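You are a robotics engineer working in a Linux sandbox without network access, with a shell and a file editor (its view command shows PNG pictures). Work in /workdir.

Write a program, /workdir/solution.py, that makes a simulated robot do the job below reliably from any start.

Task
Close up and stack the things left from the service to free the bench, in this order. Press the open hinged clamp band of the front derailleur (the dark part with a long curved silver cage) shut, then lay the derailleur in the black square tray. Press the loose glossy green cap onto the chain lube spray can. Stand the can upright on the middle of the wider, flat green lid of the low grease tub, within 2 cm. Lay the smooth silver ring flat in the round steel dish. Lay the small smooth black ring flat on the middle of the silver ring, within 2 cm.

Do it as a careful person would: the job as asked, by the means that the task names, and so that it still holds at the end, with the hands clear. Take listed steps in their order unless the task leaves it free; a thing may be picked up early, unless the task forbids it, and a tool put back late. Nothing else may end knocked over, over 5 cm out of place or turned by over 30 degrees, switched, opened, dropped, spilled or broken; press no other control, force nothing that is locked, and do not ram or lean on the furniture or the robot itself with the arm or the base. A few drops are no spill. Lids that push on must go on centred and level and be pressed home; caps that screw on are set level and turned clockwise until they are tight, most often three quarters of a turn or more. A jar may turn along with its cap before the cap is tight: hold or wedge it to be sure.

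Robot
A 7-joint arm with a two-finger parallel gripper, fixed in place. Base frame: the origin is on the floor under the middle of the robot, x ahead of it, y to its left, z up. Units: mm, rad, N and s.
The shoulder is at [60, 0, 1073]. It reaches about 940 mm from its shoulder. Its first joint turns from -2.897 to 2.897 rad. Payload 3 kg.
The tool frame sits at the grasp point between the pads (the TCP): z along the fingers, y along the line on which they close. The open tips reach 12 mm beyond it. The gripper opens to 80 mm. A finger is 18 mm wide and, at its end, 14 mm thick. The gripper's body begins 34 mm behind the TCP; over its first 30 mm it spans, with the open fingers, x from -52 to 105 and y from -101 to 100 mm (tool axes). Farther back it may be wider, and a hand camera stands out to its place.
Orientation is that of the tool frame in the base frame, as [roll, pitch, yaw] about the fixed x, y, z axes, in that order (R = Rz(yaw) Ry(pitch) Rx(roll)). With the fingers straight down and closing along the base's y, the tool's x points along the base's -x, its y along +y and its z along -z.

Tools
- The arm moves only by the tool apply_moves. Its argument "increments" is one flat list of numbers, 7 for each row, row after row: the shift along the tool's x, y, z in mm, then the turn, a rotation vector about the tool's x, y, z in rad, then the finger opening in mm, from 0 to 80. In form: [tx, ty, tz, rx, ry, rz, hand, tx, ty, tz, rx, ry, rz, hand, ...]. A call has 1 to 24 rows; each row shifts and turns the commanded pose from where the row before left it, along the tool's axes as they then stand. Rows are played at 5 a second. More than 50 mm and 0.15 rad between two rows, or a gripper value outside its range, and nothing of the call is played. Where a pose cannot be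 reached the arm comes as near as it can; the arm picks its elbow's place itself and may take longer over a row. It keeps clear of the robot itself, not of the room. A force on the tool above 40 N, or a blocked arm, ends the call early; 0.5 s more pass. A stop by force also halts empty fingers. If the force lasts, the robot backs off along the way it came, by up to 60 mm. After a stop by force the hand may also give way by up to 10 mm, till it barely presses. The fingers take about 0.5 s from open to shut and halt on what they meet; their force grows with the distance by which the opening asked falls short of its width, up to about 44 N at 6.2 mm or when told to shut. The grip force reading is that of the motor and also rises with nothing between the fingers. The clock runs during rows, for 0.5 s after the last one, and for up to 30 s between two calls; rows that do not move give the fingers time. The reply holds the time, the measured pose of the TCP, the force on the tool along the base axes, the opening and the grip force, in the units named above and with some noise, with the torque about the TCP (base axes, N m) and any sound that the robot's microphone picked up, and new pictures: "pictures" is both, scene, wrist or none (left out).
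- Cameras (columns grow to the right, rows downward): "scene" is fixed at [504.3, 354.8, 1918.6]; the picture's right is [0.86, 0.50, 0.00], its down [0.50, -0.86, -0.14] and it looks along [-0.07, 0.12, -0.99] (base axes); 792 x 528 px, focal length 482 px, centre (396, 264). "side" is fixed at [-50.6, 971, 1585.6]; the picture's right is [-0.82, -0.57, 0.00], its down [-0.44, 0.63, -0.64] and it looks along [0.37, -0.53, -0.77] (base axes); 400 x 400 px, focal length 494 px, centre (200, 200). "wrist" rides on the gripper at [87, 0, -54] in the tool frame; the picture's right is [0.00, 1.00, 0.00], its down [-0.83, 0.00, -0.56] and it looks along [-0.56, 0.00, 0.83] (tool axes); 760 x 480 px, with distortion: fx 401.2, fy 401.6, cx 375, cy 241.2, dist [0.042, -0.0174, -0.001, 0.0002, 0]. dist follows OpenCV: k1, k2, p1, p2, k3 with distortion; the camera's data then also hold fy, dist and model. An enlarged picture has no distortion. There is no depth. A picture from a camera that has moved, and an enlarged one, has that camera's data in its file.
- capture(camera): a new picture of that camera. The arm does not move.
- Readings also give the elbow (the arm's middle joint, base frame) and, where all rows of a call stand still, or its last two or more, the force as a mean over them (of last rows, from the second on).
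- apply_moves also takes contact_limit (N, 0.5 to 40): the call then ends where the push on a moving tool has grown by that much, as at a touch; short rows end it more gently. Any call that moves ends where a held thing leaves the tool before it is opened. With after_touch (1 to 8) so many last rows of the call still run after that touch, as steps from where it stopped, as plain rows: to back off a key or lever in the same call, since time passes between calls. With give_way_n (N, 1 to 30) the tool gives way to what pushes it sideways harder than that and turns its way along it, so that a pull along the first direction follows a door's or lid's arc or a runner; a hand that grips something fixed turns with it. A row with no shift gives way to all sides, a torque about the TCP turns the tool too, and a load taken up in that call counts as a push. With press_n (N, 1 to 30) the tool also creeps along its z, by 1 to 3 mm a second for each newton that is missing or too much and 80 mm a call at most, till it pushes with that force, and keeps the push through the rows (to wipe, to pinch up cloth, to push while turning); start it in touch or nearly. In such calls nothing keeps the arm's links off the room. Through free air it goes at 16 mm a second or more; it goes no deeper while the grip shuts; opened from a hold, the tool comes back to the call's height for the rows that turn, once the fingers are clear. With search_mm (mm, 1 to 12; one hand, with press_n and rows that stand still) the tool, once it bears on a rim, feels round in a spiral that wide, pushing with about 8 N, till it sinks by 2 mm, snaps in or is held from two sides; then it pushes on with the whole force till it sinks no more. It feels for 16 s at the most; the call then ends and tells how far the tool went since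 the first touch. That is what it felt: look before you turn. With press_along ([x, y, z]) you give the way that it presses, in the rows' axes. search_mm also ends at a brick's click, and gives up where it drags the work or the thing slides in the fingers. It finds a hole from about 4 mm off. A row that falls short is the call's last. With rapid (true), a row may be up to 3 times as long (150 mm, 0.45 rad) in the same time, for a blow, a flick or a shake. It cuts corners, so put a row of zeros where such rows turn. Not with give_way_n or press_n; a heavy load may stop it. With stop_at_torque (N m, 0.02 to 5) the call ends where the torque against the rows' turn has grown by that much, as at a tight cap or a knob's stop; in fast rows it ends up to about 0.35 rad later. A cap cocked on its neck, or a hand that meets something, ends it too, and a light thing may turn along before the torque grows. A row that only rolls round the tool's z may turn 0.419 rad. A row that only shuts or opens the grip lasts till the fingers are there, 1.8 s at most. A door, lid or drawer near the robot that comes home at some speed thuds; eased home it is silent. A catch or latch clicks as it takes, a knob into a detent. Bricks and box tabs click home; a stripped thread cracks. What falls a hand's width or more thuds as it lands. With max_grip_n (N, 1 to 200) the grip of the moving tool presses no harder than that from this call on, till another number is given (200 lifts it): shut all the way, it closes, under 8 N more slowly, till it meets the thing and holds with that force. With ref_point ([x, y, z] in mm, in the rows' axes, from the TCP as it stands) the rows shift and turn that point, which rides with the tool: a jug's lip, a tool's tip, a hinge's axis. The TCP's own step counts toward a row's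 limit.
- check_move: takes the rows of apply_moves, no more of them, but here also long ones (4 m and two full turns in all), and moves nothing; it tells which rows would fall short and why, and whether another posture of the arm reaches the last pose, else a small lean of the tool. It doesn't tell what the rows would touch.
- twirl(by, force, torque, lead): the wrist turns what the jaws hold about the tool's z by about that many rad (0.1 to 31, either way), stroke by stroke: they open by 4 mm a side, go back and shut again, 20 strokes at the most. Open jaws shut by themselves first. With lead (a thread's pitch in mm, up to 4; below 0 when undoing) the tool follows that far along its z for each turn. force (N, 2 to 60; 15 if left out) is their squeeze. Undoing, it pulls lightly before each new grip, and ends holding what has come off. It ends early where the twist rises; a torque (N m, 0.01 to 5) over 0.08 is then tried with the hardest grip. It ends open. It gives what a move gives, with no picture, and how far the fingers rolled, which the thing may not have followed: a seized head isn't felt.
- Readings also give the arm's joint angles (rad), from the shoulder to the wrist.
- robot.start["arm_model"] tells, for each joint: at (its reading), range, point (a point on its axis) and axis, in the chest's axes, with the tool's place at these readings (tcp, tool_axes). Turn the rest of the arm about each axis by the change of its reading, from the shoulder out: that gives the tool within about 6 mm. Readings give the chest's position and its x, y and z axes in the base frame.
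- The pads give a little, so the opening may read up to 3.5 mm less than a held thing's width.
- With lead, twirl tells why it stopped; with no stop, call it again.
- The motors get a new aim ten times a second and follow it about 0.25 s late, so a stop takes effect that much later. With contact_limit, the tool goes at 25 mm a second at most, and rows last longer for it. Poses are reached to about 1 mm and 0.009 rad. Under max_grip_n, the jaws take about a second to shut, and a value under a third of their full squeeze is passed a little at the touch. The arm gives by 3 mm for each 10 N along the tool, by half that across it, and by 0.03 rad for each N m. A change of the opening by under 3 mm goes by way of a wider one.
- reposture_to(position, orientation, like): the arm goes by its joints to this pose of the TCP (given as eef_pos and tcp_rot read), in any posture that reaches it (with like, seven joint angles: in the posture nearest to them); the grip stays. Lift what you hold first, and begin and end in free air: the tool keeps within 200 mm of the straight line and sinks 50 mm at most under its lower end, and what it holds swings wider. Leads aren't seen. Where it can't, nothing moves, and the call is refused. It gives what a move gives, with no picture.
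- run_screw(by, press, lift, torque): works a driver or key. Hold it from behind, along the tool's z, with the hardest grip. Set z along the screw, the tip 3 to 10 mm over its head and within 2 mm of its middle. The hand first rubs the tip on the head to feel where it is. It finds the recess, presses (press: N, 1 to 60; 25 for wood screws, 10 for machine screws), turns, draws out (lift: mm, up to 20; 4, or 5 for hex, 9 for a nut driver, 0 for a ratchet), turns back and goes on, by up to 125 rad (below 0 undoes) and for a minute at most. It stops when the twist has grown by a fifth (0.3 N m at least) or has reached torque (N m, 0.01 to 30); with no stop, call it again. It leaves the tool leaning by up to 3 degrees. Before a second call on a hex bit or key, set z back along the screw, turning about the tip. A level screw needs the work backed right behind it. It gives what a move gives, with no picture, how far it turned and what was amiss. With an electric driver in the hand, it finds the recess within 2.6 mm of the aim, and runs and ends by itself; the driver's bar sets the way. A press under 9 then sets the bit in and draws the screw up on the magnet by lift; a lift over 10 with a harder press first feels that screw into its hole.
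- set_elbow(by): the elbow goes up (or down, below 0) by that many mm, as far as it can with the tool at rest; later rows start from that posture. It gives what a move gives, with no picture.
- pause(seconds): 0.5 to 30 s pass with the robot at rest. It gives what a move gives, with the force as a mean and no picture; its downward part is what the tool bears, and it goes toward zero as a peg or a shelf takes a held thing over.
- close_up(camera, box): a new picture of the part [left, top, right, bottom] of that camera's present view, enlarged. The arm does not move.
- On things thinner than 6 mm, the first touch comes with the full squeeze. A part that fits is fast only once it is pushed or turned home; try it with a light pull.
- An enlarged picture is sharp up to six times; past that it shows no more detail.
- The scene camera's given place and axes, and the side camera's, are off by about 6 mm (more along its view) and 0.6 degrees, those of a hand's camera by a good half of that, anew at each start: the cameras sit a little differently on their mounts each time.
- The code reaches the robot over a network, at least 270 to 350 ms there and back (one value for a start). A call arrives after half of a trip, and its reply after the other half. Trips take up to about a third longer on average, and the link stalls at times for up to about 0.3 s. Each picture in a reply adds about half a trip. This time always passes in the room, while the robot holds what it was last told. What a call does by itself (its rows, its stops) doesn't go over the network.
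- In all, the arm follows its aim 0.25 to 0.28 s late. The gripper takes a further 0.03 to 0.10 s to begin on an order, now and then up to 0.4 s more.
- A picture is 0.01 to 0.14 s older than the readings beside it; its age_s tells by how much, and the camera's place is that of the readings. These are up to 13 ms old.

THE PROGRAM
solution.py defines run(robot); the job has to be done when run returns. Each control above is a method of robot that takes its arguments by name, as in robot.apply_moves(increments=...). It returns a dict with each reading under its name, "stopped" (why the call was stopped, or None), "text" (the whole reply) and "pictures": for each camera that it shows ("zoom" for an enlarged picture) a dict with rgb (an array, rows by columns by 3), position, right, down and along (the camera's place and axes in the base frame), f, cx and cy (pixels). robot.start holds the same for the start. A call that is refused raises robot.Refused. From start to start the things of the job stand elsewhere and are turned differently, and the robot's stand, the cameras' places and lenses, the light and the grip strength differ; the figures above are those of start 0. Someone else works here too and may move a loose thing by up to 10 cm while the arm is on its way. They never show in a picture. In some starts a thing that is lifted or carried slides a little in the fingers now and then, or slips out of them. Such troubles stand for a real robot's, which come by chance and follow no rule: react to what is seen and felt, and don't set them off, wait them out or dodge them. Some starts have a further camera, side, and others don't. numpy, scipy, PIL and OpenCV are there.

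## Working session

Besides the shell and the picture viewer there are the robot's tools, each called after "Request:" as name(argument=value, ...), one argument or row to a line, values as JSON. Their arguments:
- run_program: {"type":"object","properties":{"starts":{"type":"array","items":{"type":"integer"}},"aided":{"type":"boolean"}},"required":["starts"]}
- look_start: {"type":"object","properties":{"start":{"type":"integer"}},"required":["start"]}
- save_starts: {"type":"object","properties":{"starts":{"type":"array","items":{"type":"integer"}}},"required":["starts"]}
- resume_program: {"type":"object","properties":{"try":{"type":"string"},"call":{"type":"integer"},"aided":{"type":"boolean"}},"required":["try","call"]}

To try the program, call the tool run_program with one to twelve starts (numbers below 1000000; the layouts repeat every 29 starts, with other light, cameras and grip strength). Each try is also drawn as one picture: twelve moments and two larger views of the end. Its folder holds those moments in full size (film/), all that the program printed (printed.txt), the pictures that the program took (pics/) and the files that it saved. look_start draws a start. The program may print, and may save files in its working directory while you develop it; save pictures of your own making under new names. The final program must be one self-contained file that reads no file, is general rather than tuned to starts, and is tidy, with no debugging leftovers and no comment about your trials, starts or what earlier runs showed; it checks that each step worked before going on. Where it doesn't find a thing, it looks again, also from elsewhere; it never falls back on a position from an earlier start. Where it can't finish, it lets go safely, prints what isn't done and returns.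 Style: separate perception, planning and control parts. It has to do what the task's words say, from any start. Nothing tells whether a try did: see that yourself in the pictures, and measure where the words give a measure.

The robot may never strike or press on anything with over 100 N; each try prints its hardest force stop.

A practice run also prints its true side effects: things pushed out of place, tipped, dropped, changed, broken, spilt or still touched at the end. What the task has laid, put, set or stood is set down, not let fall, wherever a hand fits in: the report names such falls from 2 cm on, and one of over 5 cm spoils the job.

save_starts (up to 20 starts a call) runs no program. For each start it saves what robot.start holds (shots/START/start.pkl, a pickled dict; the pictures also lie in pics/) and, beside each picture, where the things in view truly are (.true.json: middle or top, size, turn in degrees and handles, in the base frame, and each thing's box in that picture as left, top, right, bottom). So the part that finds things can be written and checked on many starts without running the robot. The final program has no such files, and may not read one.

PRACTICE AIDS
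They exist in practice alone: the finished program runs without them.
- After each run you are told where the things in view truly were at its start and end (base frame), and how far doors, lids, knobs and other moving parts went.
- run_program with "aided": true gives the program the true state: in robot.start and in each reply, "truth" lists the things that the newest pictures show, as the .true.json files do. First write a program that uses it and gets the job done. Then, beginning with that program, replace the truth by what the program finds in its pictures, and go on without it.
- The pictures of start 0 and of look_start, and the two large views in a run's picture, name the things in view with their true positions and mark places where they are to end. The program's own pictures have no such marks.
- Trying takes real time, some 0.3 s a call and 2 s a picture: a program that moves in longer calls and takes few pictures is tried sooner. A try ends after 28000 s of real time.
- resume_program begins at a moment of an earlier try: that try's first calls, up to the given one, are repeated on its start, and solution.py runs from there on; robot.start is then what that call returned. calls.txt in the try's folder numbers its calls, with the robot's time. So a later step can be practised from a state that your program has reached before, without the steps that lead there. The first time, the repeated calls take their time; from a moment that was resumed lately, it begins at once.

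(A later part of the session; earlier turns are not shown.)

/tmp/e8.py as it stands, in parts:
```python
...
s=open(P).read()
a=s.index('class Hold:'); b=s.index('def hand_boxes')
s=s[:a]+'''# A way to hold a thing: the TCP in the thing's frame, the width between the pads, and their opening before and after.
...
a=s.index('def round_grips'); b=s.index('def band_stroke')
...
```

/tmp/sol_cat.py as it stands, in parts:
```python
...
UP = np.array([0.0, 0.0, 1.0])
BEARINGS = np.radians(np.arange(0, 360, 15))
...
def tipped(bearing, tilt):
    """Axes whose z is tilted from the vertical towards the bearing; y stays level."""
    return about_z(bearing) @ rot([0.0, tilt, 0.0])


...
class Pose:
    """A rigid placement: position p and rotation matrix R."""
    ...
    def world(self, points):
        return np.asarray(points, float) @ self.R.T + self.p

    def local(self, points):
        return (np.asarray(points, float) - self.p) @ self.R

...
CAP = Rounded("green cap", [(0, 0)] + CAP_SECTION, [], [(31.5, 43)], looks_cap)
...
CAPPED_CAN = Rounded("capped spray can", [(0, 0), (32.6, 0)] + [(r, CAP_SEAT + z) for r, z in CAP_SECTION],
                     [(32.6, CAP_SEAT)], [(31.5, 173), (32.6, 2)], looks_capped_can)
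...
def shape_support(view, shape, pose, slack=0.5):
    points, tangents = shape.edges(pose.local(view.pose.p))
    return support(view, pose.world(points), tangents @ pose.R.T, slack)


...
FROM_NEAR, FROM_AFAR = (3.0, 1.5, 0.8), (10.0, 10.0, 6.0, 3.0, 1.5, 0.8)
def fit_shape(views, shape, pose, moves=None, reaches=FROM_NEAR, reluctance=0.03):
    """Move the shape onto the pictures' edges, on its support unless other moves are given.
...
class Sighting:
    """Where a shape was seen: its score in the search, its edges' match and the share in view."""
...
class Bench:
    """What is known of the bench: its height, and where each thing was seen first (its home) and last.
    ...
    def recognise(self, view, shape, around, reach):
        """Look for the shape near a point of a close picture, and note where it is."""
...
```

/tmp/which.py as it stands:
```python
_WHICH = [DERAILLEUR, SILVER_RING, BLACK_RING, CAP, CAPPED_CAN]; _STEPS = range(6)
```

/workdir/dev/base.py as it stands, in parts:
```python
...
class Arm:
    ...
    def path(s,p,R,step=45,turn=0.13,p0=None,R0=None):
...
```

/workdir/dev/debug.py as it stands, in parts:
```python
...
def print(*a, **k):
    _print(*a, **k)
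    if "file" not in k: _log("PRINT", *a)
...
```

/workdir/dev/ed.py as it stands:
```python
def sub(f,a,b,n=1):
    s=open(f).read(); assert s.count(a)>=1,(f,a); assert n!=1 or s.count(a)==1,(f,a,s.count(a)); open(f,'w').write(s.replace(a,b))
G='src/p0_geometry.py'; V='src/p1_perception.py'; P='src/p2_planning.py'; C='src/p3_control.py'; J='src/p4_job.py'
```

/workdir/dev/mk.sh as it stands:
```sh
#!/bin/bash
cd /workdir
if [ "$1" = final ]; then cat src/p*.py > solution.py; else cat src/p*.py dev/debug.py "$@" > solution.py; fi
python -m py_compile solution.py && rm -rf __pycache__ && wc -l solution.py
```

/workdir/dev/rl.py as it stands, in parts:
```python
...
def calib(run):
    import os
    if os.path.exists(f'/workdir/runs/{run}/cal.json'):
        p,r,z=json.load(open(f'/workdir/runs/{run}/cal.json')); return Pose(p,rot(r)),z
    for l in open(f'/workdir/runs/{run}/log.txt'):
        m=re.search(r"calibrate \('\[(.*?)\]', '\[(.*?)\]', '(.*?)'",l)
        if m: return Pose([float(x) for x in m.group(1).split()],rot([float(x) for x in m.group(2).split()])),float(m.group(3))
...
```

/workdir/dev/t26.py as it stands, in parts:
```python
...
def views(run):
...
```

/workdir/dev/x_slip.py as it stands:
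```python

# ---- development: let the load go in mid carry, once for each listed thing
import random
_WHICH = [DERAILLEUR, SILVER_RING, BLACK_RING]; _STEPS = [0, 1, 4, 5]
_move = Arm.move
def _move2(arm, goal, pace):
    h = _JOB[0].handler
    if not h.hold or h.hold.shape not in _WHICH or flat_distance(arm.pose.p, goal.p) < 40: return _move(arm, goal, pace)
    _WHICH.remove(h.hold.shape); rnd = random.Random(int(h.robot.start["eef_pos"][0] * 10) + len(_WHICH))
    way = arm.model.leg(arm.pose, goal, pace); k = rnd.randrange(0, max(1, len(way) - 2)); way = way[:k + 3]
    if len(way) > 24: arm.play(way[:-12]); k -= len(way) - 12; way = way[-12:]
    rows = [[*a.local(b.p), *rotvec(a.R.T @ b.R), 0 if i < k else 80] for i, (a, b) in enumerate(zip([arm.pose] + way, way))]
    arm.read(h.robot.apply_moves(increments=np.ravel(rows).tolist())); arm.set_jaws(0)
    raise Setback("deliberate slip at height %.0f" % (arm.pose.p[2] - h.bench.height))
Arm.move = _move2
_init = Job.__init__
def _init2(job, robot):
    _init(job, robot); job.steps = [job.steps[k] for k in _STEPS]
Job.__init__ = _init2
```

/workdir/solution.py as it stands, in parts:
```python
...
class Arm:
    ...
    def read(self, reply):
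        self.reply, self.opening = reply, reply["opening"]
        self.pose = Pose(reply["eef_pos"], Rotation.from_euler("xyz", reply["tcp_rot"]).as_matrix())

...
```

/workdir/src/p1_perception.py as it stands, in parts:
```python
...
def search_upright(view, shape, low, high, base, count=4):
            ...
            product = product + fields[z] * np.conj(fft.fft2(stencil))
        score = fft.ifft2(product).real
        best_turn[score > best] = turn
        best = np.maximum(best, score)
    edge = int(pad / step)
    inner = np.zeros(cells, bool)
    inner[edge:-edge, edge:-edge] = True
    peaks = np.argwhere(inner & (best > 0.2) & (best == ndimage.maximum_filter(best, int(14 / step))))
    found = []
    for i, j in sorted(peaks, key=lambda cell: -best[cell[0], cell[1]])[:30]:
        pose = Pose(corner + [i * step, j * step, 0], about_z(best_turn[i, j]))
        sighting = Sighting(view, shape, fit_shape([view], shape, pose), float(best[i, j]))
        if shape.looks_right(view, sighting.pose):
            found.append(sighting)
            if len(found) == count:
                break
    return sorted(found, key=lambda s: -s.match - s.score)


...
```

View /workdir/view/m1.png

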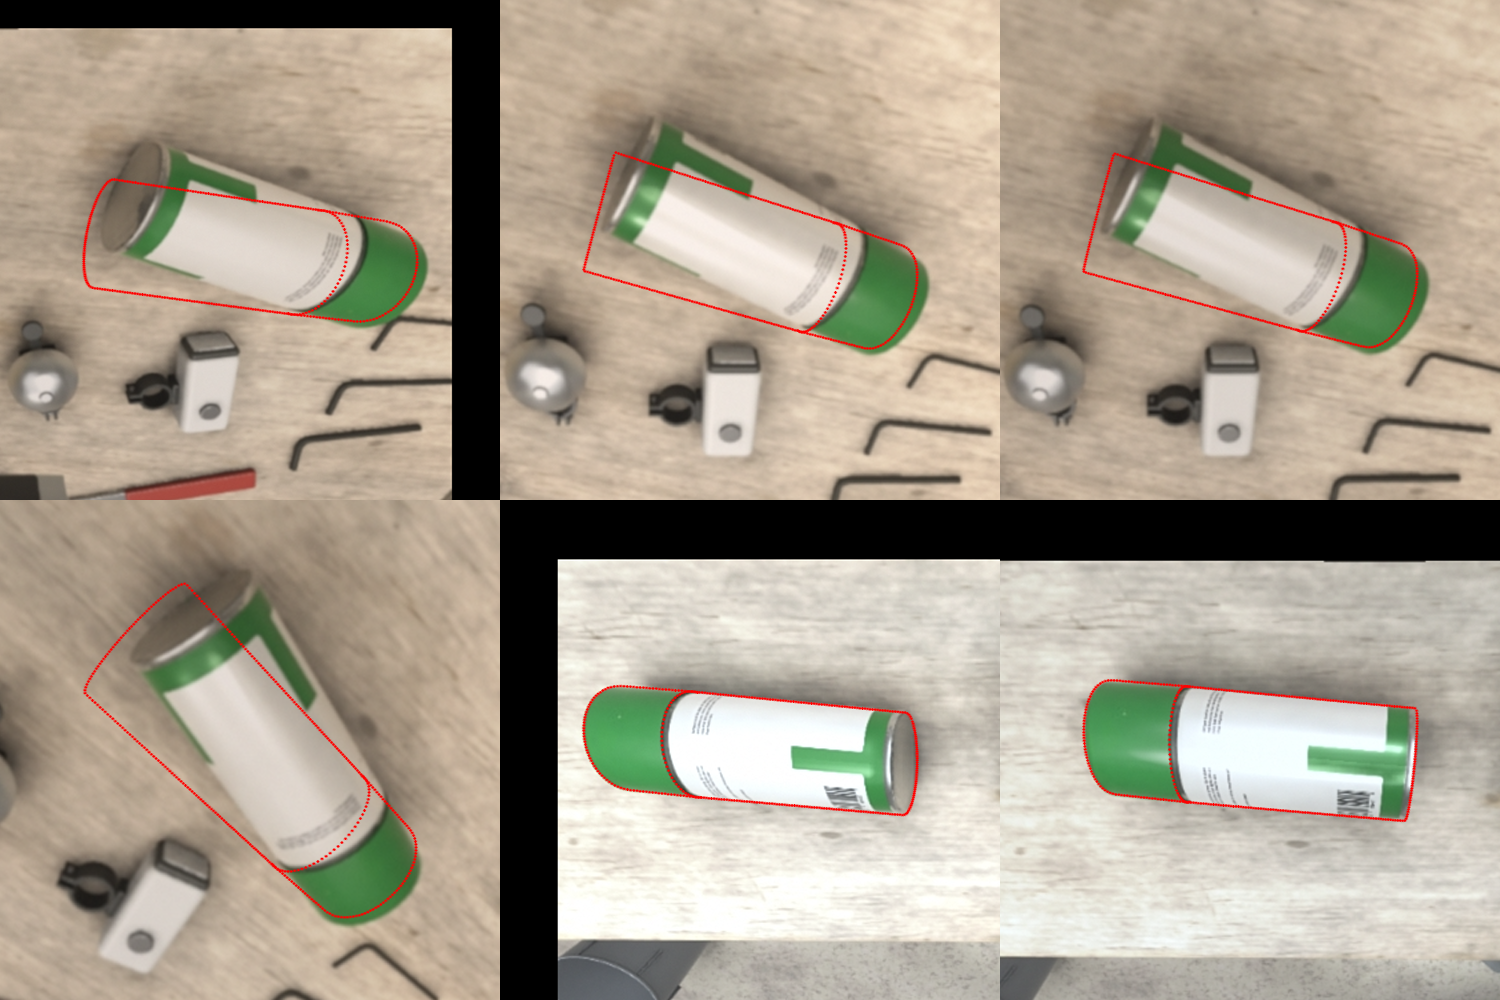

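```bash
cd /workdir && cat > dev/t41.py <<'E'
import sys; sys.path.insert(0,'/workdir/dev')
from t26 import *
V6=dict(views('032_start6')); V8=dict(views('032_start8'))
def lying(o,deg): return Pose([o[0],o[1],793.2],tipped(math.radians(deg),math.pi/2))
for V,ns,p in ((V6,(194,197,201,222,231,234),lying((62,741),122)),(V8,(316,319,322),lying((166,714),130))):
    for n in ns:
        v=V[n]; row=[]
        for d in range(-45,16,6):
            q=fit_shape([v],CAPPED_CAN,p@Pose([0,0,d]),np.eye(6)[[0,1,5]],(6,)+FROM_NEAR)
            row.append('%d:%.0f/%.2f'%(d,p.local(q.p)[2],shape_support(v,CAPPED_CAN,q)[0]))
        print(n,*row)
E
python dev/t41.py
```

```text
194 -45:-46/0.60 -39:-33/0.78 -33:-29/0.89 -27:-29/0.89 -21:-29/0.89 -15:-12/0.62 -9:-6/0.66 -3:-0/0.68 3:-0/0.69 9:13/0.69 15:13/0.69
197 -45:-46/0.58 -39:-33/0.77 -33:-29/0.86 -27:-29/0.86 -21:-20/0.64 -15:-20/0.65 -9:-4/0.58 -3:-4/0.58 3:5/0.48 9:13/0.57 15:12/0.56
201 -45:-46/0.58 -39:-33/0.78 -33:-30/0.86 -27:-30/0.86 -21:-23/0.66 -15:-19/0.65 -9:-7/0.55 -3:-3/0.59 3:-3/0.59 9:13/0.55 15:13/0.55
222 -45:-46/0.62 -39:-33/0.82 -33:-29/0.87 -27:-29/0.87 -21:-24/0.67 -15:-12/0.68 -9:-12/0.68 -3:-7/0.65 3:8/0.64 9:8/0.64 15:13/0.59
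231 -45:-46/0.61 -39:-33/0.81 -33:-29/0.87 -27:-29/0.87 -21:-24/0.66 -15:-13/0.68 -9:-10/0.67 -3:-3/0.59 3:6/0.62 9:6/0.62 15:13/0.59
234 -45:-46/0.74 -39:-33/0.71 -33:-30/0.85 -27:-30/0.85 -21:-18/0.77 -15:-17/0.76 -9:-11/0.69 -3:1/0.62 3:7/0.67 9:10/0.69 15:10/0.69
316 -45:-42/0.60 -39:-42/0.60 -33:-35/0.62 -27:-22/0.77 -21:-18/0.91 -15:-18/0.91 -9:-8/0.61 -3:-0/0.69 3:1/0.68 9:12/0.63 15:18/0.67
319 -45:-44/0.52 -39:-42/0.57 -33:-35/0.58 -27:-22/0.69 -21:-18/0.89 -15:-18/0.89 -9:-13/0.68 -3:-2/0.63 3:-2/0.64 9:5/0.56 15:15/0.51
322 -45:-47/0.73 -39:-40/0.73 -33:-22/0.72 -27:-22/0.73 -21:-18/0.91 -15:-18/0.91 -9:-4/0.78 -3:-3/0.78 3:5/0.73 9:5/0.73 15:19/0.67
```

```bash
cd /workdir && python - <<'E'
import sys; sys.path.insert(0,'dev')
from ed import *
sub(V,'''    found = []
    for cell in np.argwhere((depth > 12) & (depth < 40) & (depth == ndimage.maximum_filter(depth, 15))):
        starts = [Pose(corner + [*(3 * cell), 0], tipped(bearing, tilt)) @ Pose(UP * (CAP.height / 2 - shape.height))
                  for bearing in BEARINGS]
        starts.sort(key=lambda start: -shape_support(view, shape, start, 3.0)[0])
        trials = [Sighting(view, shape, fit_shape([view], shape, start, moves, FROM_AFAR), 0.6) for start in starts[:5]]
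        found.append(max(trials, key=lambda s: s.match))
    return found
''','''    found, slides = [], 6 * np.arange(-(shape.height // 25), shape.height // 25 + 1)

    def best_fit(starts, reaches):
        trials = [Sighting(view, shape, fit_shape([view], shape, start, moves, reaches), 0.6) for start in starts]
        return max(trials, key=lambda s: s.match)

    for cell in np.argwhere((depth > 12) & (depth < 40) & (depth == ndimage.maximum_filter(depth, 15))):
        starts = [Pose(corner + [*(3 * cell), 0], tipped(bearing, tilt)) @ Pose(UP * (CAP.height / 2 - shape.height))
                  for bearing in BEARINGS]
        starts.sort(key=lambda start: -shape_support(view, shape, start, 3.0)[0])
        aligned = best_fit(starts[:5], FROM_AFAR).pose
        found.append(best_fit([aligned @ Pose(UP * slide) for slide in slides], FROM_NEAR))
    return found
''')
E
cat > dev/t42.py <<'E'
import sys; sys.path.insert(0,'/workdir/dev')
from t26 import *
for run,ns,around in (('032_start6',(194,197,201,205,218,222,225,228,231,234,248,251,255,258),[60,760]),('032_start8',(316,319,322,341,345,348,367,371,384,388,414),[120,750])):
    V=dict(views(run))
    for n in ns:
        b=Bench(); b.height=calib(run)[1]; b.upset={CAPPED_CAN}; t=time.time()
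        p=b.recognise(V[n],CAPPED_CAN,np.array(around+[760.]),170)
        print(run,n,'%.1fs'%(time.time()-t), None if p is None else (p.world(UP*81).round(),round(math.degrees(p.bearing)),round(math.degrees(p.tilt)),np.round(shape_support(V[n],CAPPED_CAN,p),2)))
E
python dev/t42.py; cat dev/t34.py
```

```text
032_start6 194 4.0s (array([ 34., 784., 793.]), 122, 90, array([0.89, 1.  ]))
032_start6 197 5.5s (array([ 34., 784., 793.]), 123, 90, array([0.86, 1.  ]))
032_start6 201 6.0s (array([ 34., 784., 793.]), 123, 90, array([0.86, 1.  ]))
032_start6 205 2.4s (array([ 35., 783., 793.]), 123, 90, array([0.87, 0.53]))
032_start6 218 3.6s (array([ 33., 784., 793.]), 122, 90, array([0.87, 1.  ]))
032_start6 222 4.1s (array([ 33., 784., 793.]), 122, 90, array([0.87, 1.  ]))
032_start6 225 3.1s (array([ 34., 783., 793.]), 123, 90, array([0.88, 0.52]))
032_start6 228 3.2s None
032_start6 231 3.6s (array([ 33., 784., 793.]), 122, 90, array([0.87, 1.  ]))
032_start6 234 2.6s (array([ 33., 784., 793.]), 122, 90, array([0.85, 0.92]))
032_start6 248 3.3s (array([ 44., 785., 793.]), 122, 90, array([0.83, 1.  ]))
032_start6 251 4.7s (array([ 46., 783., 793.]), 122, 90, array([0.81, 1.  ]))
032_start6 255 2.6s None
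032_start6 258 4.7s (array([ 43., 785., 793.]), 121, 90, array([0.83, 1.  ]))
032_start8 316 2.2s (array([125., 762., 793.]), 130, 90, array([0.91, 1.  ]))
032_start8 319 2.7s (array([125., 762., 793.]), 130, 90, array([0.89, 1.  ]))
032_start8 322 2.2s (array([125., 762., 793.]), 130, 90, array([0.91, 0.93]))
032_start8 341 3.0s (array([102., 763., 793.]), 130, 90, array([0.92, 1.  ]))
032_start8 345 3.2s (array([103., 764., 793.]), 130, 90, array([0.89, 1.  ]))
032_start8 348 2.5s None
032_start8 367 2.2s (array([ 77., 781., 793.]), 130, 90, array([0.9, 1. ]))
032_start8 371 2.7s (array([ 77., 781., 793.]), 131, 90, array([0.9, 1. ]))
032_start8 384 2.0s (array([ 77., 781., 793.]), 130, 90, array([0.89, 1.  ]))
032_start8 388 1.9s (array([ 77., 781., 793.]), 130, 90, array([0.88, 1.  ]))
032_start8 414 4.4s (array([ 77., 780., 793.]), 130, 90, array([0.88, 1.  ]))
import sys; sys.path.insert(0,'/workdir/dev')
from t26 import *
cases=[('021_start12',62,[262,439],None),('021_start24',61,[181,506],None),('021_start3',39,[560,441],None),('021_start19',67,[809,127],[808,126.5]),('020_start1',45,[682,-26],None),
 ('022_start12',45,None,None),('022_start12',49,None,None),('022_start12',53,None,None),('022_start12',72,None,None)]+[('023_start19',n,[590,-163],None) for n in (50,53,57,61,76,97,101)]+[('023_start5',55,[219,769],[60,850]),('023_start5',63,[219,769],[60,850])]
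for run,n,c,can in cases:
    v=dict(views(run))[n]; z=calib(run)[1]; t=time.time()
    c=c or v.on_plane([[380,200]],z)[0][:2]
    b=Bench(); b.set_height(z); b.homes[CAP]=Pose(); b.upset.add(CAP); b.poses[CAP]=Pose([*c,z])
    if can: b.poses[CAN]=Pose([*can,z])
    p=b.recognise(v,CAP,np.array([*c,z]),170)
    print(run,n,'%.1fs'%(time.time()-t),p and (p.world([0,0,23]).round(),round(math.degrees(p.tilt)),round(math.degrees(p.bearing)),np.round(shape_support(v,CAP,p),2)),b.stands(CAP))
```

```bash
cd /workdir && python dev/t34.py && echo '_WHICH = [CAPPED_CAN]; _STEPS = [2, 3]' > /tmp/which.py && dev/mk.sh dev/x_slip.py /tmp/which.py
```

```text
021_start12 62 2.7s (array([238., 393., 793.]), 90, 45, array([0.97, 1.  ])) False
021_start24 61 3.1s (array([189., 433., 793.]), 90, -84, array([0.78, 1.  ])) False
021_start3 39 2.2s (array([626., 538., 784.]), 180, 0, array([0.98, 1.  ])) False
021_start19 67 2.6s (array([825., 140., 913.]), 30, 40, array([0.99, 1.  ])) False
020_start1 45 2.6s (array([683., -26., 783.]), 0, 0, array([0.99, 1.  ])) True
022_start12 45 4.1s (array([120., 495., 793.]), 90, 109, array([0.99, 1.  ])) False
022_start12 49 3.0s (array([119., 493., 793.]), 90, 109, array([0.94, 1.  ])) False
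022_start12 53 2.5s (array([121., 493., 793.]), 90, 108, array([0.95, 1.  ])) False
022_start12 72 2.4s (array([267., 387., 784.]), 0, 0, array([0.97, 1.  ])) True
023_start19 50 2.8s (array([ 590., -163.,  792.]), 90, -135, array([0.97, 1.  ])) False
023_start19 53 2.7s (array([ 590., -163.,  792.]), 90, -135, array([0.98, 1.  ])) False
023_start19 57 3.5s (array([ 589., -164.,  792.]), 90, -135, array([0.82, 1.  ])) False
023_start19 61 2.9s (array([ 590., -163.,  792.]), 90, -134, array([0.97, 1.  ])) False
023_start19 76 2.8s (array([ 590., -163.,  792.]), 90, -135, array([0.97, 1.  ])) False
023_start19 97 2.3s (array([ 590., -163.,  792.]), 90, -136, array([0.99, 1.  ])) False
023_start19 101 3.4s (array([ 590., -163.,  792.]), 90, -135, array([0.99, 1.  ])) False
023_start5 55 2.0s None True
023_start5 63 2.0s None True
1936 solution.py
```

Request:
run_program(
  starts=[6,8,10,17],
  aided=true,
)

```text
start 6: the program ran to its end; ended at 281 s after 117 calls; force stops 0; side effects: none; picture: runs/033_start6/film.png
truly, at the start (base frame, mm): derailleur clamp band middle [466.0, 218.0, 798.0], turned to 100.0 degrees (shut 0.0, open 100.0); front derailleur middle [509.0, 227.0, 778.0], turned -40.0 degrees; gear tray top [747.0, 199.0, 763.0], turned 49.0 degrees; chain lube can middle [9.0, 740.0, 841.0], turned 146.0 degrees; grease tub lid middle [202.0, 569.0, 802.0], turned -45.0 degrees; headset cup middle [429.0, 160.0, 766.0], turned 101.0 degrees; parts dish top [281.0, 373.0, 774.0], turned 162.0 degrees; headset spacer middle [457.0, 326.0, 765.0], turned -117.0 degrees; derailleur cage middle [526.0, 194.0, 802.0], slid to -0.0 (shut 0.0, open 12.0); derailleur cable arm middle [586.0, 269.0, 798.0], turned to -0.0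 degrees (shut 0.0, open 25.0)
truly, at the end (base frame, mm): derailleur clamp band middle [466.0, 218.0, 798.0], turned to 100.0 degrees (shut 0.0, open 100.0); front derailleur middle [509.0, 227.0, 778.0], turned -40.0 degrees; gear tray top [747.0, 199.0, 763.0], turned 49.0 degrees; chain lube can middle [202.0, 569.0, 890.0], turned 132.0 degrees; grease tub lid middle [202.0, 569.0, 802.0], turned -45.0 degrees; headset cup middle [429.0, 160.0, 766.0], turned 101.0 degrees; parts dish top [281.0, 373.0, 774.0], turned 162.0 degrees; headset spacer middle [457.0, 326.0, 765.0], turned -117.0 degrees; lid middle [202.0, 569.0, 962.0], turned -44.0 degrees; grease tub middle [202.0, 569.0, 782.0], turned -45.0 degrees; tyre lever middle [308.0, 679.0, 764.0], turned 39.0 degrees; tyre lever middle [286.0, 709.0, 764.0], turned 46.0 degrees; tyre lever middle [265.0, 739.0, 764.0], turned 53.0 degrees; bell lever middle [183.0, 773.0, 777.0], turned to -0.0 degrees (shut 0.0, open 20.0); steel parts dish middle [281.0, 373.0, 781.0], turned 162.0 degrees; left pedal middle [424.0, 537.0, 772.0], turned -33.0 degrees
truly, parts that move: derailleur clamp band turns from 0 (shut) to 100 (open) degrees: 100 at the start, 100 to 100 on the way, 100 at the end; derailleur cage slides from 0 (shut) to 12 (open) mm: -0 at the start, -0 to -0 on the way, -0 at the end; derailleur cable arm turns from 0 (shut) to 25 (open) degrees: -0 at the start, -0 to -0 on the way, -0 at the end; left pedal spindle turns from 0 (shut) to 360 (open) degrees: -0 at the start, -0 to -0 on the way, -0 at the end; bell lever turns from 0 (shut) to 20 (open) degrees: -0 at the start, -0 to -0 on the way, -0 at the end; lamp key slides from 0 (shut) to 2 (open) mm: -0 at the start, -0 to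 -0 on the way, -0 at the end; kickstand foot slides from 0 (shut) to 40 (open) mm: 0 at the start, 0 to 0 on the way, 0 at the end
stand the can on the grease tub: deliberate slip at height 224
All steps are done.

start 8: the program ran to its end; ended at 498 s after 209 calls; force stops 0; side effects: lubricant can tipped; lubricant can on the floor; lubricant can/cap on the floor; picture: runs/033_start8/film.png
truly, at the start (base frame, mm): derailleur clamp band middle [650.0, 343.0, 798.0], turned to 100.0 degrees (shut 0.0, open 100.0); front derailleur middle [643.0, 299.0, 778.0], turned -151.0 degrees; gear tray top [835.0, 213.0, 763.0], turned -145.0 degrees; chain lube can middle [101.0, 786.0, 841.0], turned 116.0 degrees; grease tub lid middle [272.0, 640.0, 802.0], turned -45.0 degrees; headset cup middle [437.0, 269.0, 766.0], turned 65.0 degrees; parts dish top [436.0, 460.0, 774.0], turned -146.0 degrees; headset spacer middle [347.0, 357.0, 765.0], turned 33.0 degrees; lid middle [191.0, 530.0, 783.0], turned -45.0 degrees; steel parts dish middle [436.0, 460.0, 781.0], turned -146.0 degrees; grease tub middle [272.0, 640.0, 782.0], turned -45.0 degrees; left pedal middle [495.0, 608.0, 772.0], turned -33.0 degrees; left pedal spindle middle [542.0, 578.0, 772.0], turned to -0.0 degrees (shut 0.0, open 360.0)
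truly, at the end (base frame, mm): derailleur clamp band middle [650.0, 343.0, 798.0], turned to 100.0 degrees (shut 0.0, open 100.0); front derailleur middle [643.0, 299.0, 778.0], turned -151.0 degrees; gear tray top [835.0, 213.0, 763.0], turned -145.0 degrees; grease tub lid middle [271.0, 639.0, 802.0], turned -45.0 degrees; headset cup middle [437.0, 269.0, 766.0], turned 65.0 degrees; parts dish top [436.0, 460.0, 774.0], turned -146.0 degrees; headset spacer middle [347.0, 357.0, 765.0], turned 33.0 degrees
truly, parts that move: derailleur clamp band turns from 0 (shut) to 100 (open) degrees: 100 at the start, 100 to 100 on the way, 100 at the end; left pedal spindle turns from 0 (shut) to 360 (open) degrees: -0 at the start, -0 to -0 on the way, -0 at the end; derailleur cage slides from 0 (shut) to 12 (open) mm: -0 at the start, -0 to -0 on the way, -0 at the end; right pedal spindle turns from 0 (shut) to 360 (open) degrees: -0 at the start, -0 to -0 on the way, -0 at the end; derailleur cable arm turns from 0 (shut) to 25 (open) degrees: -0 at the start, -0 to -0 on the way, -0 at the end; bell lever turns from 0 (shut) to 20 (open) degrees: -0 at the start, -0 to -0 on the way, -0 at the end; lamp key slides from 0 (shut) to 2 (open) mm: -0 at the start, -0 to -0 on the way, -0 at the end; kickstand foot slides from 0 (shut) to 40 (open) mm: 0 at the start, 0 to 0 on the way, 0 at the end
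stand the can on the grease tub: deliberate slip at height 234
Stopping: the capped spray can was not found
Not done: stand the can on the grease tub

start 10: the program ran to its end; ended at 301 s after 122 calls; force stops 0; side effects: none; picture: runs/033_start10/film.png
truly, at the start (base frame, mm): derailleur clamp band middle [537.0, 387.0, 799.0], turned to 100.0 degrees (shut 0.0, open 100.0); front derailleur middle [538.0, 431.0, 779.0], turned 37.0 degrees; gear tray top [714.0, 334.0, 763.0], turned -69.0 degrees; chain lube can middle [142.0, 856.0, 841.0], turned -41.0 degrees; grease tub lid middle [202.0, 781.0, 802.0], turned -45.0 degrees; headset cup middle [398.0, 631.0, 766.0], turned 130.0 degrees; parts dish top [269.0, 551.0, 774.0], turned -54.0 degrees; headset spacer middle [393.0, 464.0, 765.0], turned 50.0 degrees; lid middle [120.0, 672.0, 783.0], turned -45.0 degrees; steel parts dish middle [269.0, 551.0, 781.0], turned -54.0 degrees
truly, at the end (base frame, mm): derailleur clamp band middle [537.0, 387.0, 799.0], turned to 100.0 degrees (shut 0.0, open 100.0); front derailleur middle [538.0, 431.0, 779.0], turned 37.0 degrees; gear tray top [714.0, 334.0, 763.0], turned -69.0 degrees; chain lube can middle [202.0, 782.0, 890.0], turned -57.0 degrees; grease tub lid middle [202.0, 781.0, 802.0], turned -45.0 degrees; headset cup middle [398.0, 631.0, 766.0], turned 130.0 degrees; parts dish top [269.0, 551.0, 774.0], turned -54.0 degrees; headset spacer middle [393.0, 464.0, 765.0], turned 50.0 degrees; lid middle [202.0, 782.0, 962.0], turned 13.0 degrees; grease tub middle [202.0, 781.0, 782.0], turned -45.0 degrees; tyre lever middle [308.0, 891.0, 764.0], turned 39.0 degrees; tyre lever middle [286.0, 921.0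, 764.0], turned 46.0 degrees; tyre lever middle [265.0, 951.0, 764.0], turned 53.0 degrees; steel parts dish middle [269.0, 551.0, 781.0], turned -54.0 degrees; left pedal middle [424.0, 750.0, 772.0], turned -33.0 degrees; bicycle bell middle [204.0, 1031.0, 782.0], turned -25.0 degrees
truly, parts that move: derailleur clamp band turns from 0 (shut) to 100 (open) degrees: 100 at the start, 100 to 100 on the way, 100 at the end; derailleur cable arm turns from 0 (shut) to 25 (open) degrees: -0 at the start, -0 to -0 on the way, -0 at the end; left pedal spindle turns from 0 (shut) to 360 (open) degrees: -0 at the start, -0 to -0 on the way, -0 at the end; derailleur cage slides from 0 (shut) to 12 (open) mm: -0 at the start, -0 to -0 on the way, -0 at the end; bell lever turns from 0 (shut) to 20 (open) degrees: -0 at the start, -0 to -0 on the way, -0 at the end; kickstand foot slides from 0 (shut) to 40 (open) mm: 0 at the start, 0 to 0 on the way, 0 at the end; lamp key slides from 0 (shut) to 2 (open) mm: -0 at the start, -0 to -0 on the way, -0 at the end
stand the can on the grease tub: deliberate slip at height 262
All steps are done.

start 17: the program ran to its end; ended at 597 s after 219 calls; force stops 0; side effects: lubricant can tipped; lubricant can on the floor; lubricant can/cap on the floor; lubricant can was dropped, not set down; picture: runs/033_start17/film.png
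truly, at the start (base frame, mm): derailleur clamp band middle [645.0, -97.0, 798.0], turned to 100.0 degrees (shut 0.0, open 100.0); front derailleur middle [619.0, -61.0, 778.0], turned 75.0 degrees; gear tray top [758.0, -247.0, 763.0], turned -171.0 degrees; chain lube can middle [507.0, 692.0, 841.0], turned 7.0 degrees; grease tub lid middle [645.0, 410.0, 802.0], turned -90.0 degrees; headset cup middle [466.0, 20.0, 766.0], turned -166.0 degrees; parts dish top [550.0, 260.0, 774.0], turned -95.0 degrees; headset spacer middle [467.0, 94.0, 765.0], turned -174.0 degrees; derailleur cable arm middle [548.0, -10.0, 798.0], turned to -0.0 degrees (shut 0.0, open 25.0); derailleur cage middle [642.0, -32.0, 802.0], slid to -0.0 (shut 0.0, open 12.0); steel parts dish middle [550.0, 260.0, 781.0], turned -95.0 degrees
truly, at the end (base frame, mm): derailleur clamp band middle [645.0, -97.0, 798.0], turned to 100.0 degrees (shut 0.0, open 100.0); front derailleur middle [619.0, -61.0, 778.0], turned 75.0 degrees; gear tray top [758.0, -247.0, 763.0], turned -171.0 degrees; chain lube can middle [-110.0, 787.0, 33.0], turned -111.0 degrees; grease tub lid middle [645.0, 410.0, 802.0], turned -90.0 degrees; headset cup middle [466.0, 20.0, 766.0], turned -166.0 degrees; parts dish top [550.0, 260.0, 774.0], turned -95.0 degrees; headset spacer middle [467.0, 94.0, 765.0], turned -174.0 degrees
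truly, parts that move: derailleur clamp band turns from 0 (shut) to 100 (open) degrees: 100 at the start, 100 to 100 on the way, 100 at the end; derailleur cable arm turns from 0 (shut) to 25 (open) degrees: -0 at the start, -0 to -0 on the way, -0 at the end; derailleur cage slides from 0 (shut) to 12 (open) mm: -0 at the start, -0 to -0 on the way, -0 at the end; kickstand foot slides from 0 (shut) to 40 (open) mm: 0 at the start, 0 to 0 on the way, 0 at the end; bell lever turns from 0 (shut) to 20 (open) degrees: -0 at the start, -0 to -0 on the way, -0 at the end; lamp key slides from 0 (shut) to 2 (open) mm: -0 at the start, -0 to -0 on the way, -0 at the end; left pedal spindle turns from 0 (shut) to 360 (open) degrees: -0 at the start, -0 to -0 on the way, -0 at the end; right pedal spindle turns from 0 (shut) to 360 (open) degrees: -0 at the start, -0 to -0 on the way, -0 at the end
stand the can on the grease tub: deliberate slip at height 235
Stopping: the capped spray can was not found
Not done: stand the can on the grease tub
```

```bash
cd /workdir && grep -l "left the tool\|left the fingers" runs/*/log.txt | tr '\n' ' '; echo; for f in $(grep -l "left the tool" runs/*/log.txt); do echo "== $f"; grep -B2 -A3 "STOP.*left the tool" $f | sed 's/q \[[^]]*\]//' | cut -c1-260 | head -14; done 2>/dev/null | head -120
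```

```text
runs/011_start3/log.txt runs/012_start7/log.txt runs/016_start9/log.txt runs/019_start21/log.txt runs/019_start27/log.txt runs/019_start28/log.txt runs/026_start3/log.txt runs/030_start14/log.txt 
== runs/011_start3/log.txt
  559 #236 apply  5  t582 [564.1 671.7 987.1] F [0.0 -0.3 0.3] op 65.3  
  559       truth lid [564.0, 672.0, 984.0] 93.0 tilt 3 was [564.0, 671.0, 914.0]
  562 #237 apply 16  t586 [580.3 435.8 988.4] F [-0.5 0.1 0.8] op 0.2  STOP stopped in row 16: the held thing left the tool; the commanded pose is now the measured one heard: thud, thud, thud
  565 #238 apply 24 5.0 t592 [581.3 435.1 917.3] F [0.2 0.4 0.1] op 0.2  
  567 #239 apply 24 5.0 t598 [583.2 435.1 845.8] F [0.0 -0.5 -0.1] op 0.2  
  569 #240 apply 19 5.0 t602 [583.3 434.4 788.9] F [0.6 0.5 0.0] op 0.2  
== runs/012_start7/log.txt
  227    plan 0.50 [868.15 1.52 917.60 -0.12 -0.53 -2.93]
  230 #74 apply 11  t202 [121.4 670.1 965.1] F [-0.3 0.6 0.4] op 65.9  | HELD true-tool [-2 0 3] true-belief [-1 -0 3] tilt 0/0
  232 #75 apply 15  t205 [102.1 749.9 965.8] F [-0.2 0.3 -0.7] op 0.0 STOP stopped in row 10: the held thing left the tool; the commanded pose is now the measured one heard: thud | HELD true-tool [-59 8 174] true-belief [20 10 -176] tilt 0/6
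  232 PRINT press the cap onto the can: stopped in row 10: the held thing left the tool; the commanded pose is now the measured one
  233 #76 pause  0  t208 [101.8 750.1 966.4] F [0.0 0.1 0.0] op 0.0  | HELD true-tool [-59 8 175] true-belief [20 10 -177] tilt 0/6
  234 #77 apply  3  t209 [101.3 749.1 1021.5] F [1.0 -0.3 -0.3] op 0.0  
--
  365    plan 0.02 [672.93 1.22 786.40 -0.00 -0.00 -2.45]
  366 #154 apply  5  t370 [422.5 400.2 860.8] F [0.5 0.1 -0.5] op 44.3  | HELD true-tool [1 -1 7] true-belief [1 1 3] tilt 0/0
  369 #155 apply 18  t376 [294.5 631.0 862.0] F [0.3 -0.1 -0.1] op 0.0 STOP stopped in row 18: the held thing left the tool; the commanded pose is now the measured one | HELD true-tool [2 4 82] true-belief [4 -2 -72] tilt 0/0
  369 PRINT lay the silver ring in the dish: stopped in row 18: the held thing left the tool; the commanded pose is now the measured one
  370 #156 pause  0  t379 [294.5 631.0 861.9] F [0.5 0.0 -0.3] op 0.0  | HELD true-tool [2 4 82] true-belief [4 -2 -72] tilt 0/0
  371 #157 apply  7  t381 [294.8 630.4 1022.4] F [0.7 0.6 -0.3] op 0.0  
== runs/016_start9/log.txt
  273 #155 apply  6  t366 [465.8 550.2 789.5] F [0.1 -0.3 -0.2] op 44.1   | HELD true-tool [-1 -0 9] true-belief [-0 -0 1] tilt 0/0
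  273    plan 0.07 [675.49 1.13 787.90 0.12 0.10 0.87]
  274 #156 apply  5  t368 [465.6 551.3 861.7] F [-0.4 0.1 0.5] op 0.0  STOP stopped in row 5: the held thing left the tool; the commanded pose is now the measured one | HELD true-tool [-14 -9 95] true-belief [-2 -8 -86] tilt 0/0
  274 PRINT lay the silver ring in the dish: stopped in row 5: the held thing left the tool; the commanded pose is now the measured one
  275 #157 pause  0  t371 [465.6 551.3 861.7] F [0.8 0.3 0.1] op 0.0   | HELD true-tool [-14 -9 95] true-belief [-2 -8 -86] tilt 0/0
  276 #158 apply  7  t373 [466.3 551.3 1025.6] F [-1.1 0.2 -0.4] op 0.0   
--
  300 #176 apply  1  t409 [351.9 611.6 864.1] F [0.5 1.3 0.1] op 43.7   | HELD true-tool [-0 0 9] true-belief [1 2 0] tilt 0/0
  302 #177 apply 15 7.0 t413 [351.8 612.5 801.1] F [0.3 0.2 0.0] op 33.8   | HELD true-tool [-2 0 21] true-belief [1 2 -12] tilt 0/0
  303 #178 apply  1 7.0 t414 [351.7 612.3 800.8] F [0.8 -0.4 0.2] op 0.2  STOP stopped in row 1: the held thing left the tool; the commanded pose is now the measured one | HELD true-tool [-2 0 21] true-belief [1 2 -11] tilt 0/0
  303 PRINT lay the silver ring in the dish: stopped in row 1: the held thing left the tool; the commanded pose is now the measured one
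  304 #179 pause  0  t417 [351.7 612.2 800.7] F [0.0 0.4 0.5] op 0.2   | HELD true-tool [-2 1 21] true-belief [1 2 -11] tilt 0/0
  305 #180 apply  9  t420 [351.1 611.9 1024.7] F [1.2 -0.5 -0.5] op 0.2   
== runs/019_start21/log.txt
  472    seen steel dish [391.7 391.8 760.2] yaw 0 tilt 0 match 0.99 share 0.77 err [-0.3 -0.2]
  474 #149 apply  1 7.0 t349 [391.8 391.5 861.1] F [0.4 -0.7 -0.7] op 43.8   | HELD true-tool [0 -1 7] true-belief [0 1 0] tilt 0/0
  477 #150 apply 14 7.0 t353 [392.6 391.3 798.8] F [-0.5 -0.4 0.1] op 0.1  STOP stopped in row 14: the held thing left the tool; the commanded pose is now the measured one | HELD true-tool [-2 -1 19] true-belief [-1 2 -12] tilt 0/1
  477 PRINT lay the silver ring in the dish: stopped in row 14: the held thing left the tool; the commanded pose is now the measured one
  478 #151 pause  0  t356 [392.6 391.3 798.8] F [0.0 0.2 0.7] op 0.1   | HELD true-tool [-2 -1 19] true-belief [-1 2 -12] tilt 0/1
  479 #152 apply  9  t359 [392.5 391.6 1024.4] F [-0.5 0.1 0.3] op 0.1   
== runs/019_start27/log.txt
  448 #111 apply  5  t282 [75.2 752.3 993.4] F [-0.7 -0.7 -2.2] op 65.7   | HELD true-tool [-14 1 85] true-belief [-1 -1 -14] tilt 1/0
  448       truth lid [74.0, 752.0, 980.0] -45.0 tilt 1 was [74.0, 751.0, 914.0]
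  452 #112 apply 12  t286 [190.8 766.6 994.0] F [0.0 0.3 -0.4] op 0.0  STOP stopped in row 12: the held thing left the tool; the commanded pose is now the measured one heard: thud | HELD true-tool [-170 -14 178] true-belief [-83 -114 -129] tilt 90/0
  452       TRUTH-MOVED lid [65.0, 594.0, 793.0] -36.0 tilt 90 was [74.0, 752.0, 980.0]
  452 PRINT stand the can on the grease tub: stopped in row 12: the held thing left the tool; the commanded pose is now the measured one
  454 #113 pause  0  t289 [190.8 766.6 994.2] F [0.1 0.6 -0.2] op 0.0   | HELD true-tool [-164 -66 179] true-belief [-125 -83 -129] tilt 90/0
== runs/019_start28/log.txt
  515    plan 0.09 [540.56 0.44 786.20 -0.01 -0.00 -0.61]
  517 #144 apply  5  t368 [459.2 34.9 861.4] F [-0.3 0.6 -0.1] op 44.2   | HELD true-tool [1 -0 6] true-belief [0 -0 1] tilt 0/0
  520 #145 apply 15  t373 [549.2 231.4 860.8] F [0.4 -1.6 0.6] op 0.1  STOP stopped in row 15: the held thing left the tool; the commanded pose is now the measured one | HELD true-tool [6 -2 81] true-belief [-1 -6 -74] tilt 0/0
  520 PRINT lay the silver ring in the dish: stopped in row 15: the held thing left the tool; the commanded pose is now the measured one
  521 #146 pause  0  t376 [549.2 231.4 860.8] F [0.7 0.7 1.3] op 0.1   | HELD true-tool [6 -2 81] true-belief [-1 -6 -74] tilt 0/0
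  522 #147 apply  7  t378 [549.0 231.2 1024.4] F [0.6 0.1 -1.1] op 0.1   
== runs/026_start3/log.txt
   47 #34 apply  6  t79 [559.4 439.4 804.4] F [0.9 0.2 -0.4] op 65.3   | HELD true-tool [-4 -0 6] true-belief [-0 0 -2] tilt 0/0
   47    plan 0.19 [836.35 0.93 919.90 -0.16 -0.38 -2.74]
   49 #35 apply 11  t82 [558.9 439.7 967.1] F [-0.1 -0.3 -0.2] op 0.0  STOP stopped in row 11: the held thing left the tool; the commanded pose is now the measured one heard: thud | HELD true-tool [-88 -81 162] true-belief [47 68 -179] tilt 0/0
   49 PRINT press the cap onto the can: stopped in row 11: the held thing left the tool; the commanded pose is now the measured one
   50 #36 pause  0  t85 [558.9 439.7 967.1] F [-1.0 0.1 -0.1] op 0.0   | HELD true-tool [-88 -81 162] true-belief [47 68 -179] tilt 0/0
   50 #37 apply  3  t87 [558.8 439.7 1026.1] F [0.6 -0.6 -0.5] op 0.0   
== runs/030_start14/log.txt
  130 #74 apply  8  t195 [748.0 -232.1 849.5] F [-0.6 -0.3 -0.1] op 0.0   | HELD true-tool [24 5 65] true-belief [16 -16 -60] tilt 3/0
  130       band truth 20.9
  131 #75 apply  1  t196 [747.8 -232.4 848.6] F [-0.2 -0.1 -0.2] op 0.0  STOP stopped in row 1: the held thing left the tool; the commanded pose is now the measured one | HELD true-tool [24 6 67] true-belief [16 -16 -61] tilt 0/0
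  131 PRINT lay the derailleur in the tray: stopped in row 1: the held thing left the tool; the commanded pose is now the measured one
  132 #76 pause  0  t199 [747.9 -232.2 848.2] F [0.2 -0.7 0.1] op 0.0   | HELD true-tool [24 6 66] true-belief [15 -16 -61] tilt 0/0
  132 #77 apply  7  t201 [748.0 -232.1 1026.9] F [0.1 1.5 -1.1] op 0.0   
--
  177    plan 44.26 [740.36 -0.30 787.50 -0.00 0.00 -0.49]
  179 #106 apply  3  t277 [764.7 -248.7 848.2] F [-0.2 -0.3 -1.5] op 16.1   | HELD true-tool [16 27 5] true-belief [-1 -1 0] tilt 0/0
  181 #107 apply 11  t280 [764.8 -219.7 849.5] F [-0.8 0.2 0.0] op 0.0  STOP stopped in row 11: the held thing left the tool; the commanded pose is now the measured one | HELD true-tool [12 1 66] true-belief [7 -24 -60] tilt 2/0
  181       band truth 13.3
  181 PRINT lay the derailleur in the tray: stopped in row 11: the held thing left the tool; the commanded pose is now the measured one
  182 #108 pause  0  t283 [764.8 -219.7 849.4] F [0.1 -1.1 -0.5] op 0.0   | HELD true-tool [12 1 65] true-belief [7 -24 -60] tilt 2/0
```

```bash
cd /workdir && for s in 8 17 10; do echo == $s; grep -B14 -A4 "deliberate" runs/033_start$s/log.txt | sed 's/q \[[^]]*\]//' | cut -c1-200; done
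```

```text
== 8
  202 #107 capture wrist eef [99.9 784.1 968.3]
  202    seen capped spray can [100.1 784.1 760.6] yaw 0 tilt 0 match 0.97 share 1.00 err [-0.9 -0.9]
  203 #108 apply  6 7.0 t254 [101.4 783.9 941.4] F [0.4 -0.1 0.2] op 79.7   
  203 #109 apply  1 7.0 t255 [100.3 784.2 942.5] F [0.0 0.1 1.4] op 79.7   
  204 #110 apply 10 6.0 t258 [100.0 785.3 914.3] F [-0.5 0.5 0.0] op 79.7   
  205 #111 apply  3  t259 [100.3 785.1 914.0] F [0.1 -1.0 0.5] op 64.8   
  206 #112 apply  6  t261 [100.6 786.4 929.4] F [-1.0 0.3 -3.1] op 64.8   | HELD true-tool [-11 0 73] true-belief [1 1 -1] tilt 0/0
  206       truth lid [100.0, 786.0, 928.0] 135.0 tilt 0 was [100.0, 785.0, 913.0]
  206    plan 0.00 [674.73 1.25 963.00 -0.07 -0.14 -2.68]
  207 #113 apply  5  t263 [99.9 786.2 995.0] F [0.3 0.2 -3.2] op 64.8   | HELD true-tool [-11 -0 72] true-belief [0 1 -1] tilt 0/0
  207       truth lid [100.0, 786.0, 994.0] 135.0 tilt 0 was [100.0, 786.0, 928.0]
  210 #114 apply 15  t267 [259.9 624.8 996.1] F [-0.5 -0.7 0.5] op 79.6   | HELD true-tool [-34 -16 100] true-belief [-24 -1 -32] tilt 4/0
  210       truth lid [235.0, 618.0, 964.0] 125.0 tilt 4 was [100.0, 786.0, 994.0]
  211 #115 apply  3  t269 [259.6 625.3 995.0] F [-0.3 -0.2 -1.0] op 0.1   heard: thud, thud | HELD true-tool [-322 -11 855] true-belief [-146 -130 -820] tilt 161/1
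  211 PRINT stand the can on the grease tub: deliberate slip at height 234
  212 #116 pause  0  t272 [259.7 625.3 995.0] F [-0.2 0.5 0.2] op 0.1   | HELD true-tool [-178 4 946] true-belief [-25 -31 -890] tilt 90/1
  212 #117 apply  2  t273 [260.0 625.9 1024.2] F [-0.1 0.3 -0.5] op 0.1   
  212    plan 0.00 [683.86 1.24 1067.73 0.00 0.00 -2.69]
  213 #118 apply  1  t274 [259.8 625.8 1026.6] F [0.0 -0.3 1.0] op 0.1   
== 17
  178 #92 apply  4  t233 [507.3 691.0 970.5] F [0.3 -0.5 0.4] op 79.6   
  179 #93 capture wrist eef [507.3 691.0 970.5]
  180    seen capped spray can [506.7 691.8 761.2] yaw 0 tilt 0 match 0.92 share 1.00 err [-0.3 -0.2]
  181 #94 apply  6 7.0 t236 [507.3 692.8 944.9] F [-0.8 0.4 0.0] op 79.6   
  181 #95 apply  1 7.0 t237 [506.9 691.2 943.4] F [-0.7 -0.1 -0.3] op 79.6   
  182 #96 apply 10 6.0 t240 [507.9 691.9 915.9] F [-0.1 -0.2 0.6] op 79.6   
  183 #97 apply  3  t242 [507.6 691.9 915.8] F [0.0 0.1 -0.1] op 65.6   
  184 #98 apply  6  t244 [506.4 691.7 930.8] F [0.1 -0.5 -2.7] op 65.6   | HELD true-tool [-22 -0 71] true-belief [0 1 -1] tilt 0/0
  184       truth lid [506.0, 692.0, 928.0] 0.0 tilt 0 was [507.0, 692.0, 913.0]
  184    plan 0.02 [715.59 0.61 964.80 -0.10 -0.28 -2.79]
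  186 #99 apply  5  t246 [507.3 692.1 997.8] F [-0.4 0.3 -2.8] op 65.6   | HELD true-tool [-22 -0 71] true-belief [0 1 -1] tilt 0/0
  186       truth lid [507.0, 692.0, 995.0] 0.0 tilt 0 was [506.0, 692.0, 928.0]
  188 #100 apply 18  t251 [605.8 413.8 996.4] F [1.0 0.8 0.5] op 79.9   heard: thud | HELD true-tool [-303 -219 242] true-belief [-269 149 -249] tilt 157/0
  189 #101 apply  3  t253 [605.7 414.1 996.2] F [0.4 -0.6 -0.4] op 0.3   heard: thud, thud, thud | HELD true-tool [-843 -565 741] true-belief [-716 373 -890] tilt 90/0
  189 PRINT stand the can on the grease tub: deliberate slip at height 235
  190 #102 pause  0  t256 [605.7 414.1 996.2] F [-0.1 -0.3 0.3] op 0.3   | HELD true-tool [-843 -565 741] true-belief [-716 373 -890] tilt 90/0
  190 #103 apply  2  t257 [605.5 414.0 1026.8] F [1.2 0.1 0.6] op 0.3   
  192 #104 capture wrist eef [605.5 414.0 1026.8]
  196    NOT seen capped spray can
== 10
  194    seen capped spray can [142.1 856.7 760.3] yaw 0 tilt 0 match 0.95 share 0.93 err [0.1 0.7]
  195 #84 apply  6 7.0 t224 [141.2 857.4 949.0] F [-0.7 -0.3 0.0] op 79.7   
  195 #85 apply  1 7.0 t225 [143.3 856.6 948.7] F [0.7 0.4 0.8] op 79.7   
  196 #86 apply  1 7.0 t226 [141.9 856.5 948.8] F [-0.7 0.2 -0.4] op 79.7   
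  197 #87 apply 10 6.0 t229 [141.7 856.6 921.1] F [0.1 0.3 0.0] op 79.7   
  198 #88 apply  3  t231 [141.9 856.5 921.1] F [0.8 -0.8 0.4] op 64.9   
  199 #89 apply  6  t233 [141.9 856.8 935.8] F [0.1 0.1 -2.3] op 64.9   | HELD true-tool [-42 0 69] true-belief [-0 -1 -1] tilt 0/0
  199       truth lid [142.0, 856.0, 927.0] 29.0 tilt 0 was [142.0, 856.0, 913.0]
  199    plan 0.03 [794.17 1.39 970.10 -0.31 -0.45 -2.54]
  200 #90 apply  6  t235 [142.1 856.9 1022.5] F [0.4 1.0 -2.4] op 64.9   | HELD true-tool [-42 0 68] true-belief [-0 -1 -1] tilt 0/0
  200       truth lid [142.0, 856.0, 1014.0] 29.0 tilt 0 was [142.0, 856.0, 927.0]
  201 #91 apply  4  t236 [148.1 794.3 1022.6] F [-0.8 0.9 0.2] op 79.8   heard: thud | HELD true-tool [-59 -37 177] true-belief [-4 55 -102] tilt 0/0
  201       TRUTH-MOVED lid [144.0, 850.0, 913.0] 28.0 tilt 0 was [142.0, 856.0, 1014.0]
  202 #92 apply  3  t238 [148.1 794.5 1022.3] F [0.0 0.0 0.0] op 0.1   | HELD true-tool [-58 -37 177] true-belief [-4 55 -102] tilt 0/0
  202 PRINT stand the can on the grease tub: deliberate slip at height 262
  203 #93 pause  0  t241 [148.0 794.5 1022.3] F [0.8 0.0 -0.1] op 0.1   | HELD true-tool [-58 -37 177] true-belief [-4 55 -102] tilt 0/0
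  203 #94 apply  1  t242 [147.9 795.4 1024.9] F [0.4 0.2 -0.3] op 0.1   
  203    plan 0.62 [785.19 1.47 1025.31 -0.12 -0.27 -2.72]
  204 #95 apply  4  t244 [139.6 780.6 1025.1] F [-0.8 -0.2 0.0] op 0.1   
```

```bash
cd /workdir && dev/mk.sh final && awk 'length>120' solution.py | head; python - <<'E'
import ast,re,collections
src=open('/workdir/solution.py').read(); t=ast.parse(src)
names=[]
for n in ast.walk(t):
    if isinstance(n,(ast.FunctionDef,ast.ClassDef)): names.append(n.name)
    if isinstance(n,ast.Name) and isinstance(n.ctx,ast.Store): names.append(n.id)
    if isinstance(n,ast.Attribute) and isinstance(n.ctx,ast.Store): names.append(n.attr)
    if isinstance(n,ast.arg): names.append(n.arg)
    if isinstance(n,(ast.Import,ast.ImportFrom)): names+= [a.asname or a.name for a in n.names]
words=collections.Counter(re.findall(r'\w+',src))
print([n for n in set(names) if words[n]<2])
# unused args / locals per function
for f in ast.walk(t):
    if isinstance(f,ast.FunctionDef):
        loads={n.id for n in ast.walk(f) if isinstance(n,ast.Name) and isinstance(n.ctx,ast.Load)}
        st={n.id for n in ast.walk(f) if isinstance(n,ast.Name) and isinstance(n.ctx,ast.Store)}|{a.arg for a in f.args.args}
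        u=st-loads-{'self','_'}
        if u: print(f.name,u)
E
grep -n "open(\|pickle\|truth\|start [0-9]\|trial" solution.py | head -20
```

```text
1842 solution.py
['run', '__matmul__']
edges {'eye'}
564:            trial = moved(x)
565:            terms = [((view.project(trial.world(points)) - pixels) * normals).sum(1)
584:        trial = Sighting(view, shape, fit_shape([view], shape, sighting.pose.shifted(offset)))
585:        if trial.match > sighting.match + 0.03 and trial.share > 0.9 * sighting.share:
586:            sighting = trial
643:        trials = [Sighting(view, shape, fit_shape([view], shape, start, moves, reaches), 0.6) for start in starts]
644:        return max(trials, key=lambda s: s.match)
682:        trial = Sighting(view, shape, fit_shape([view], shape, expected, moves[:count], reaches, 0.3))
683:        if trial.match > best.match + 0.1 and trial.share > 0.8 * best.share and trial.pose.gap(expected)[0] < 18:
684:            best = trial
1222:            trials = [self.viewpoint(point, camera, [aside, -0.1, 1], tool_axes(back - roll * share, lean), higher)
1224:            poses += [pose for pose in trials if self.model.strain(pose) < 1][:1]
```

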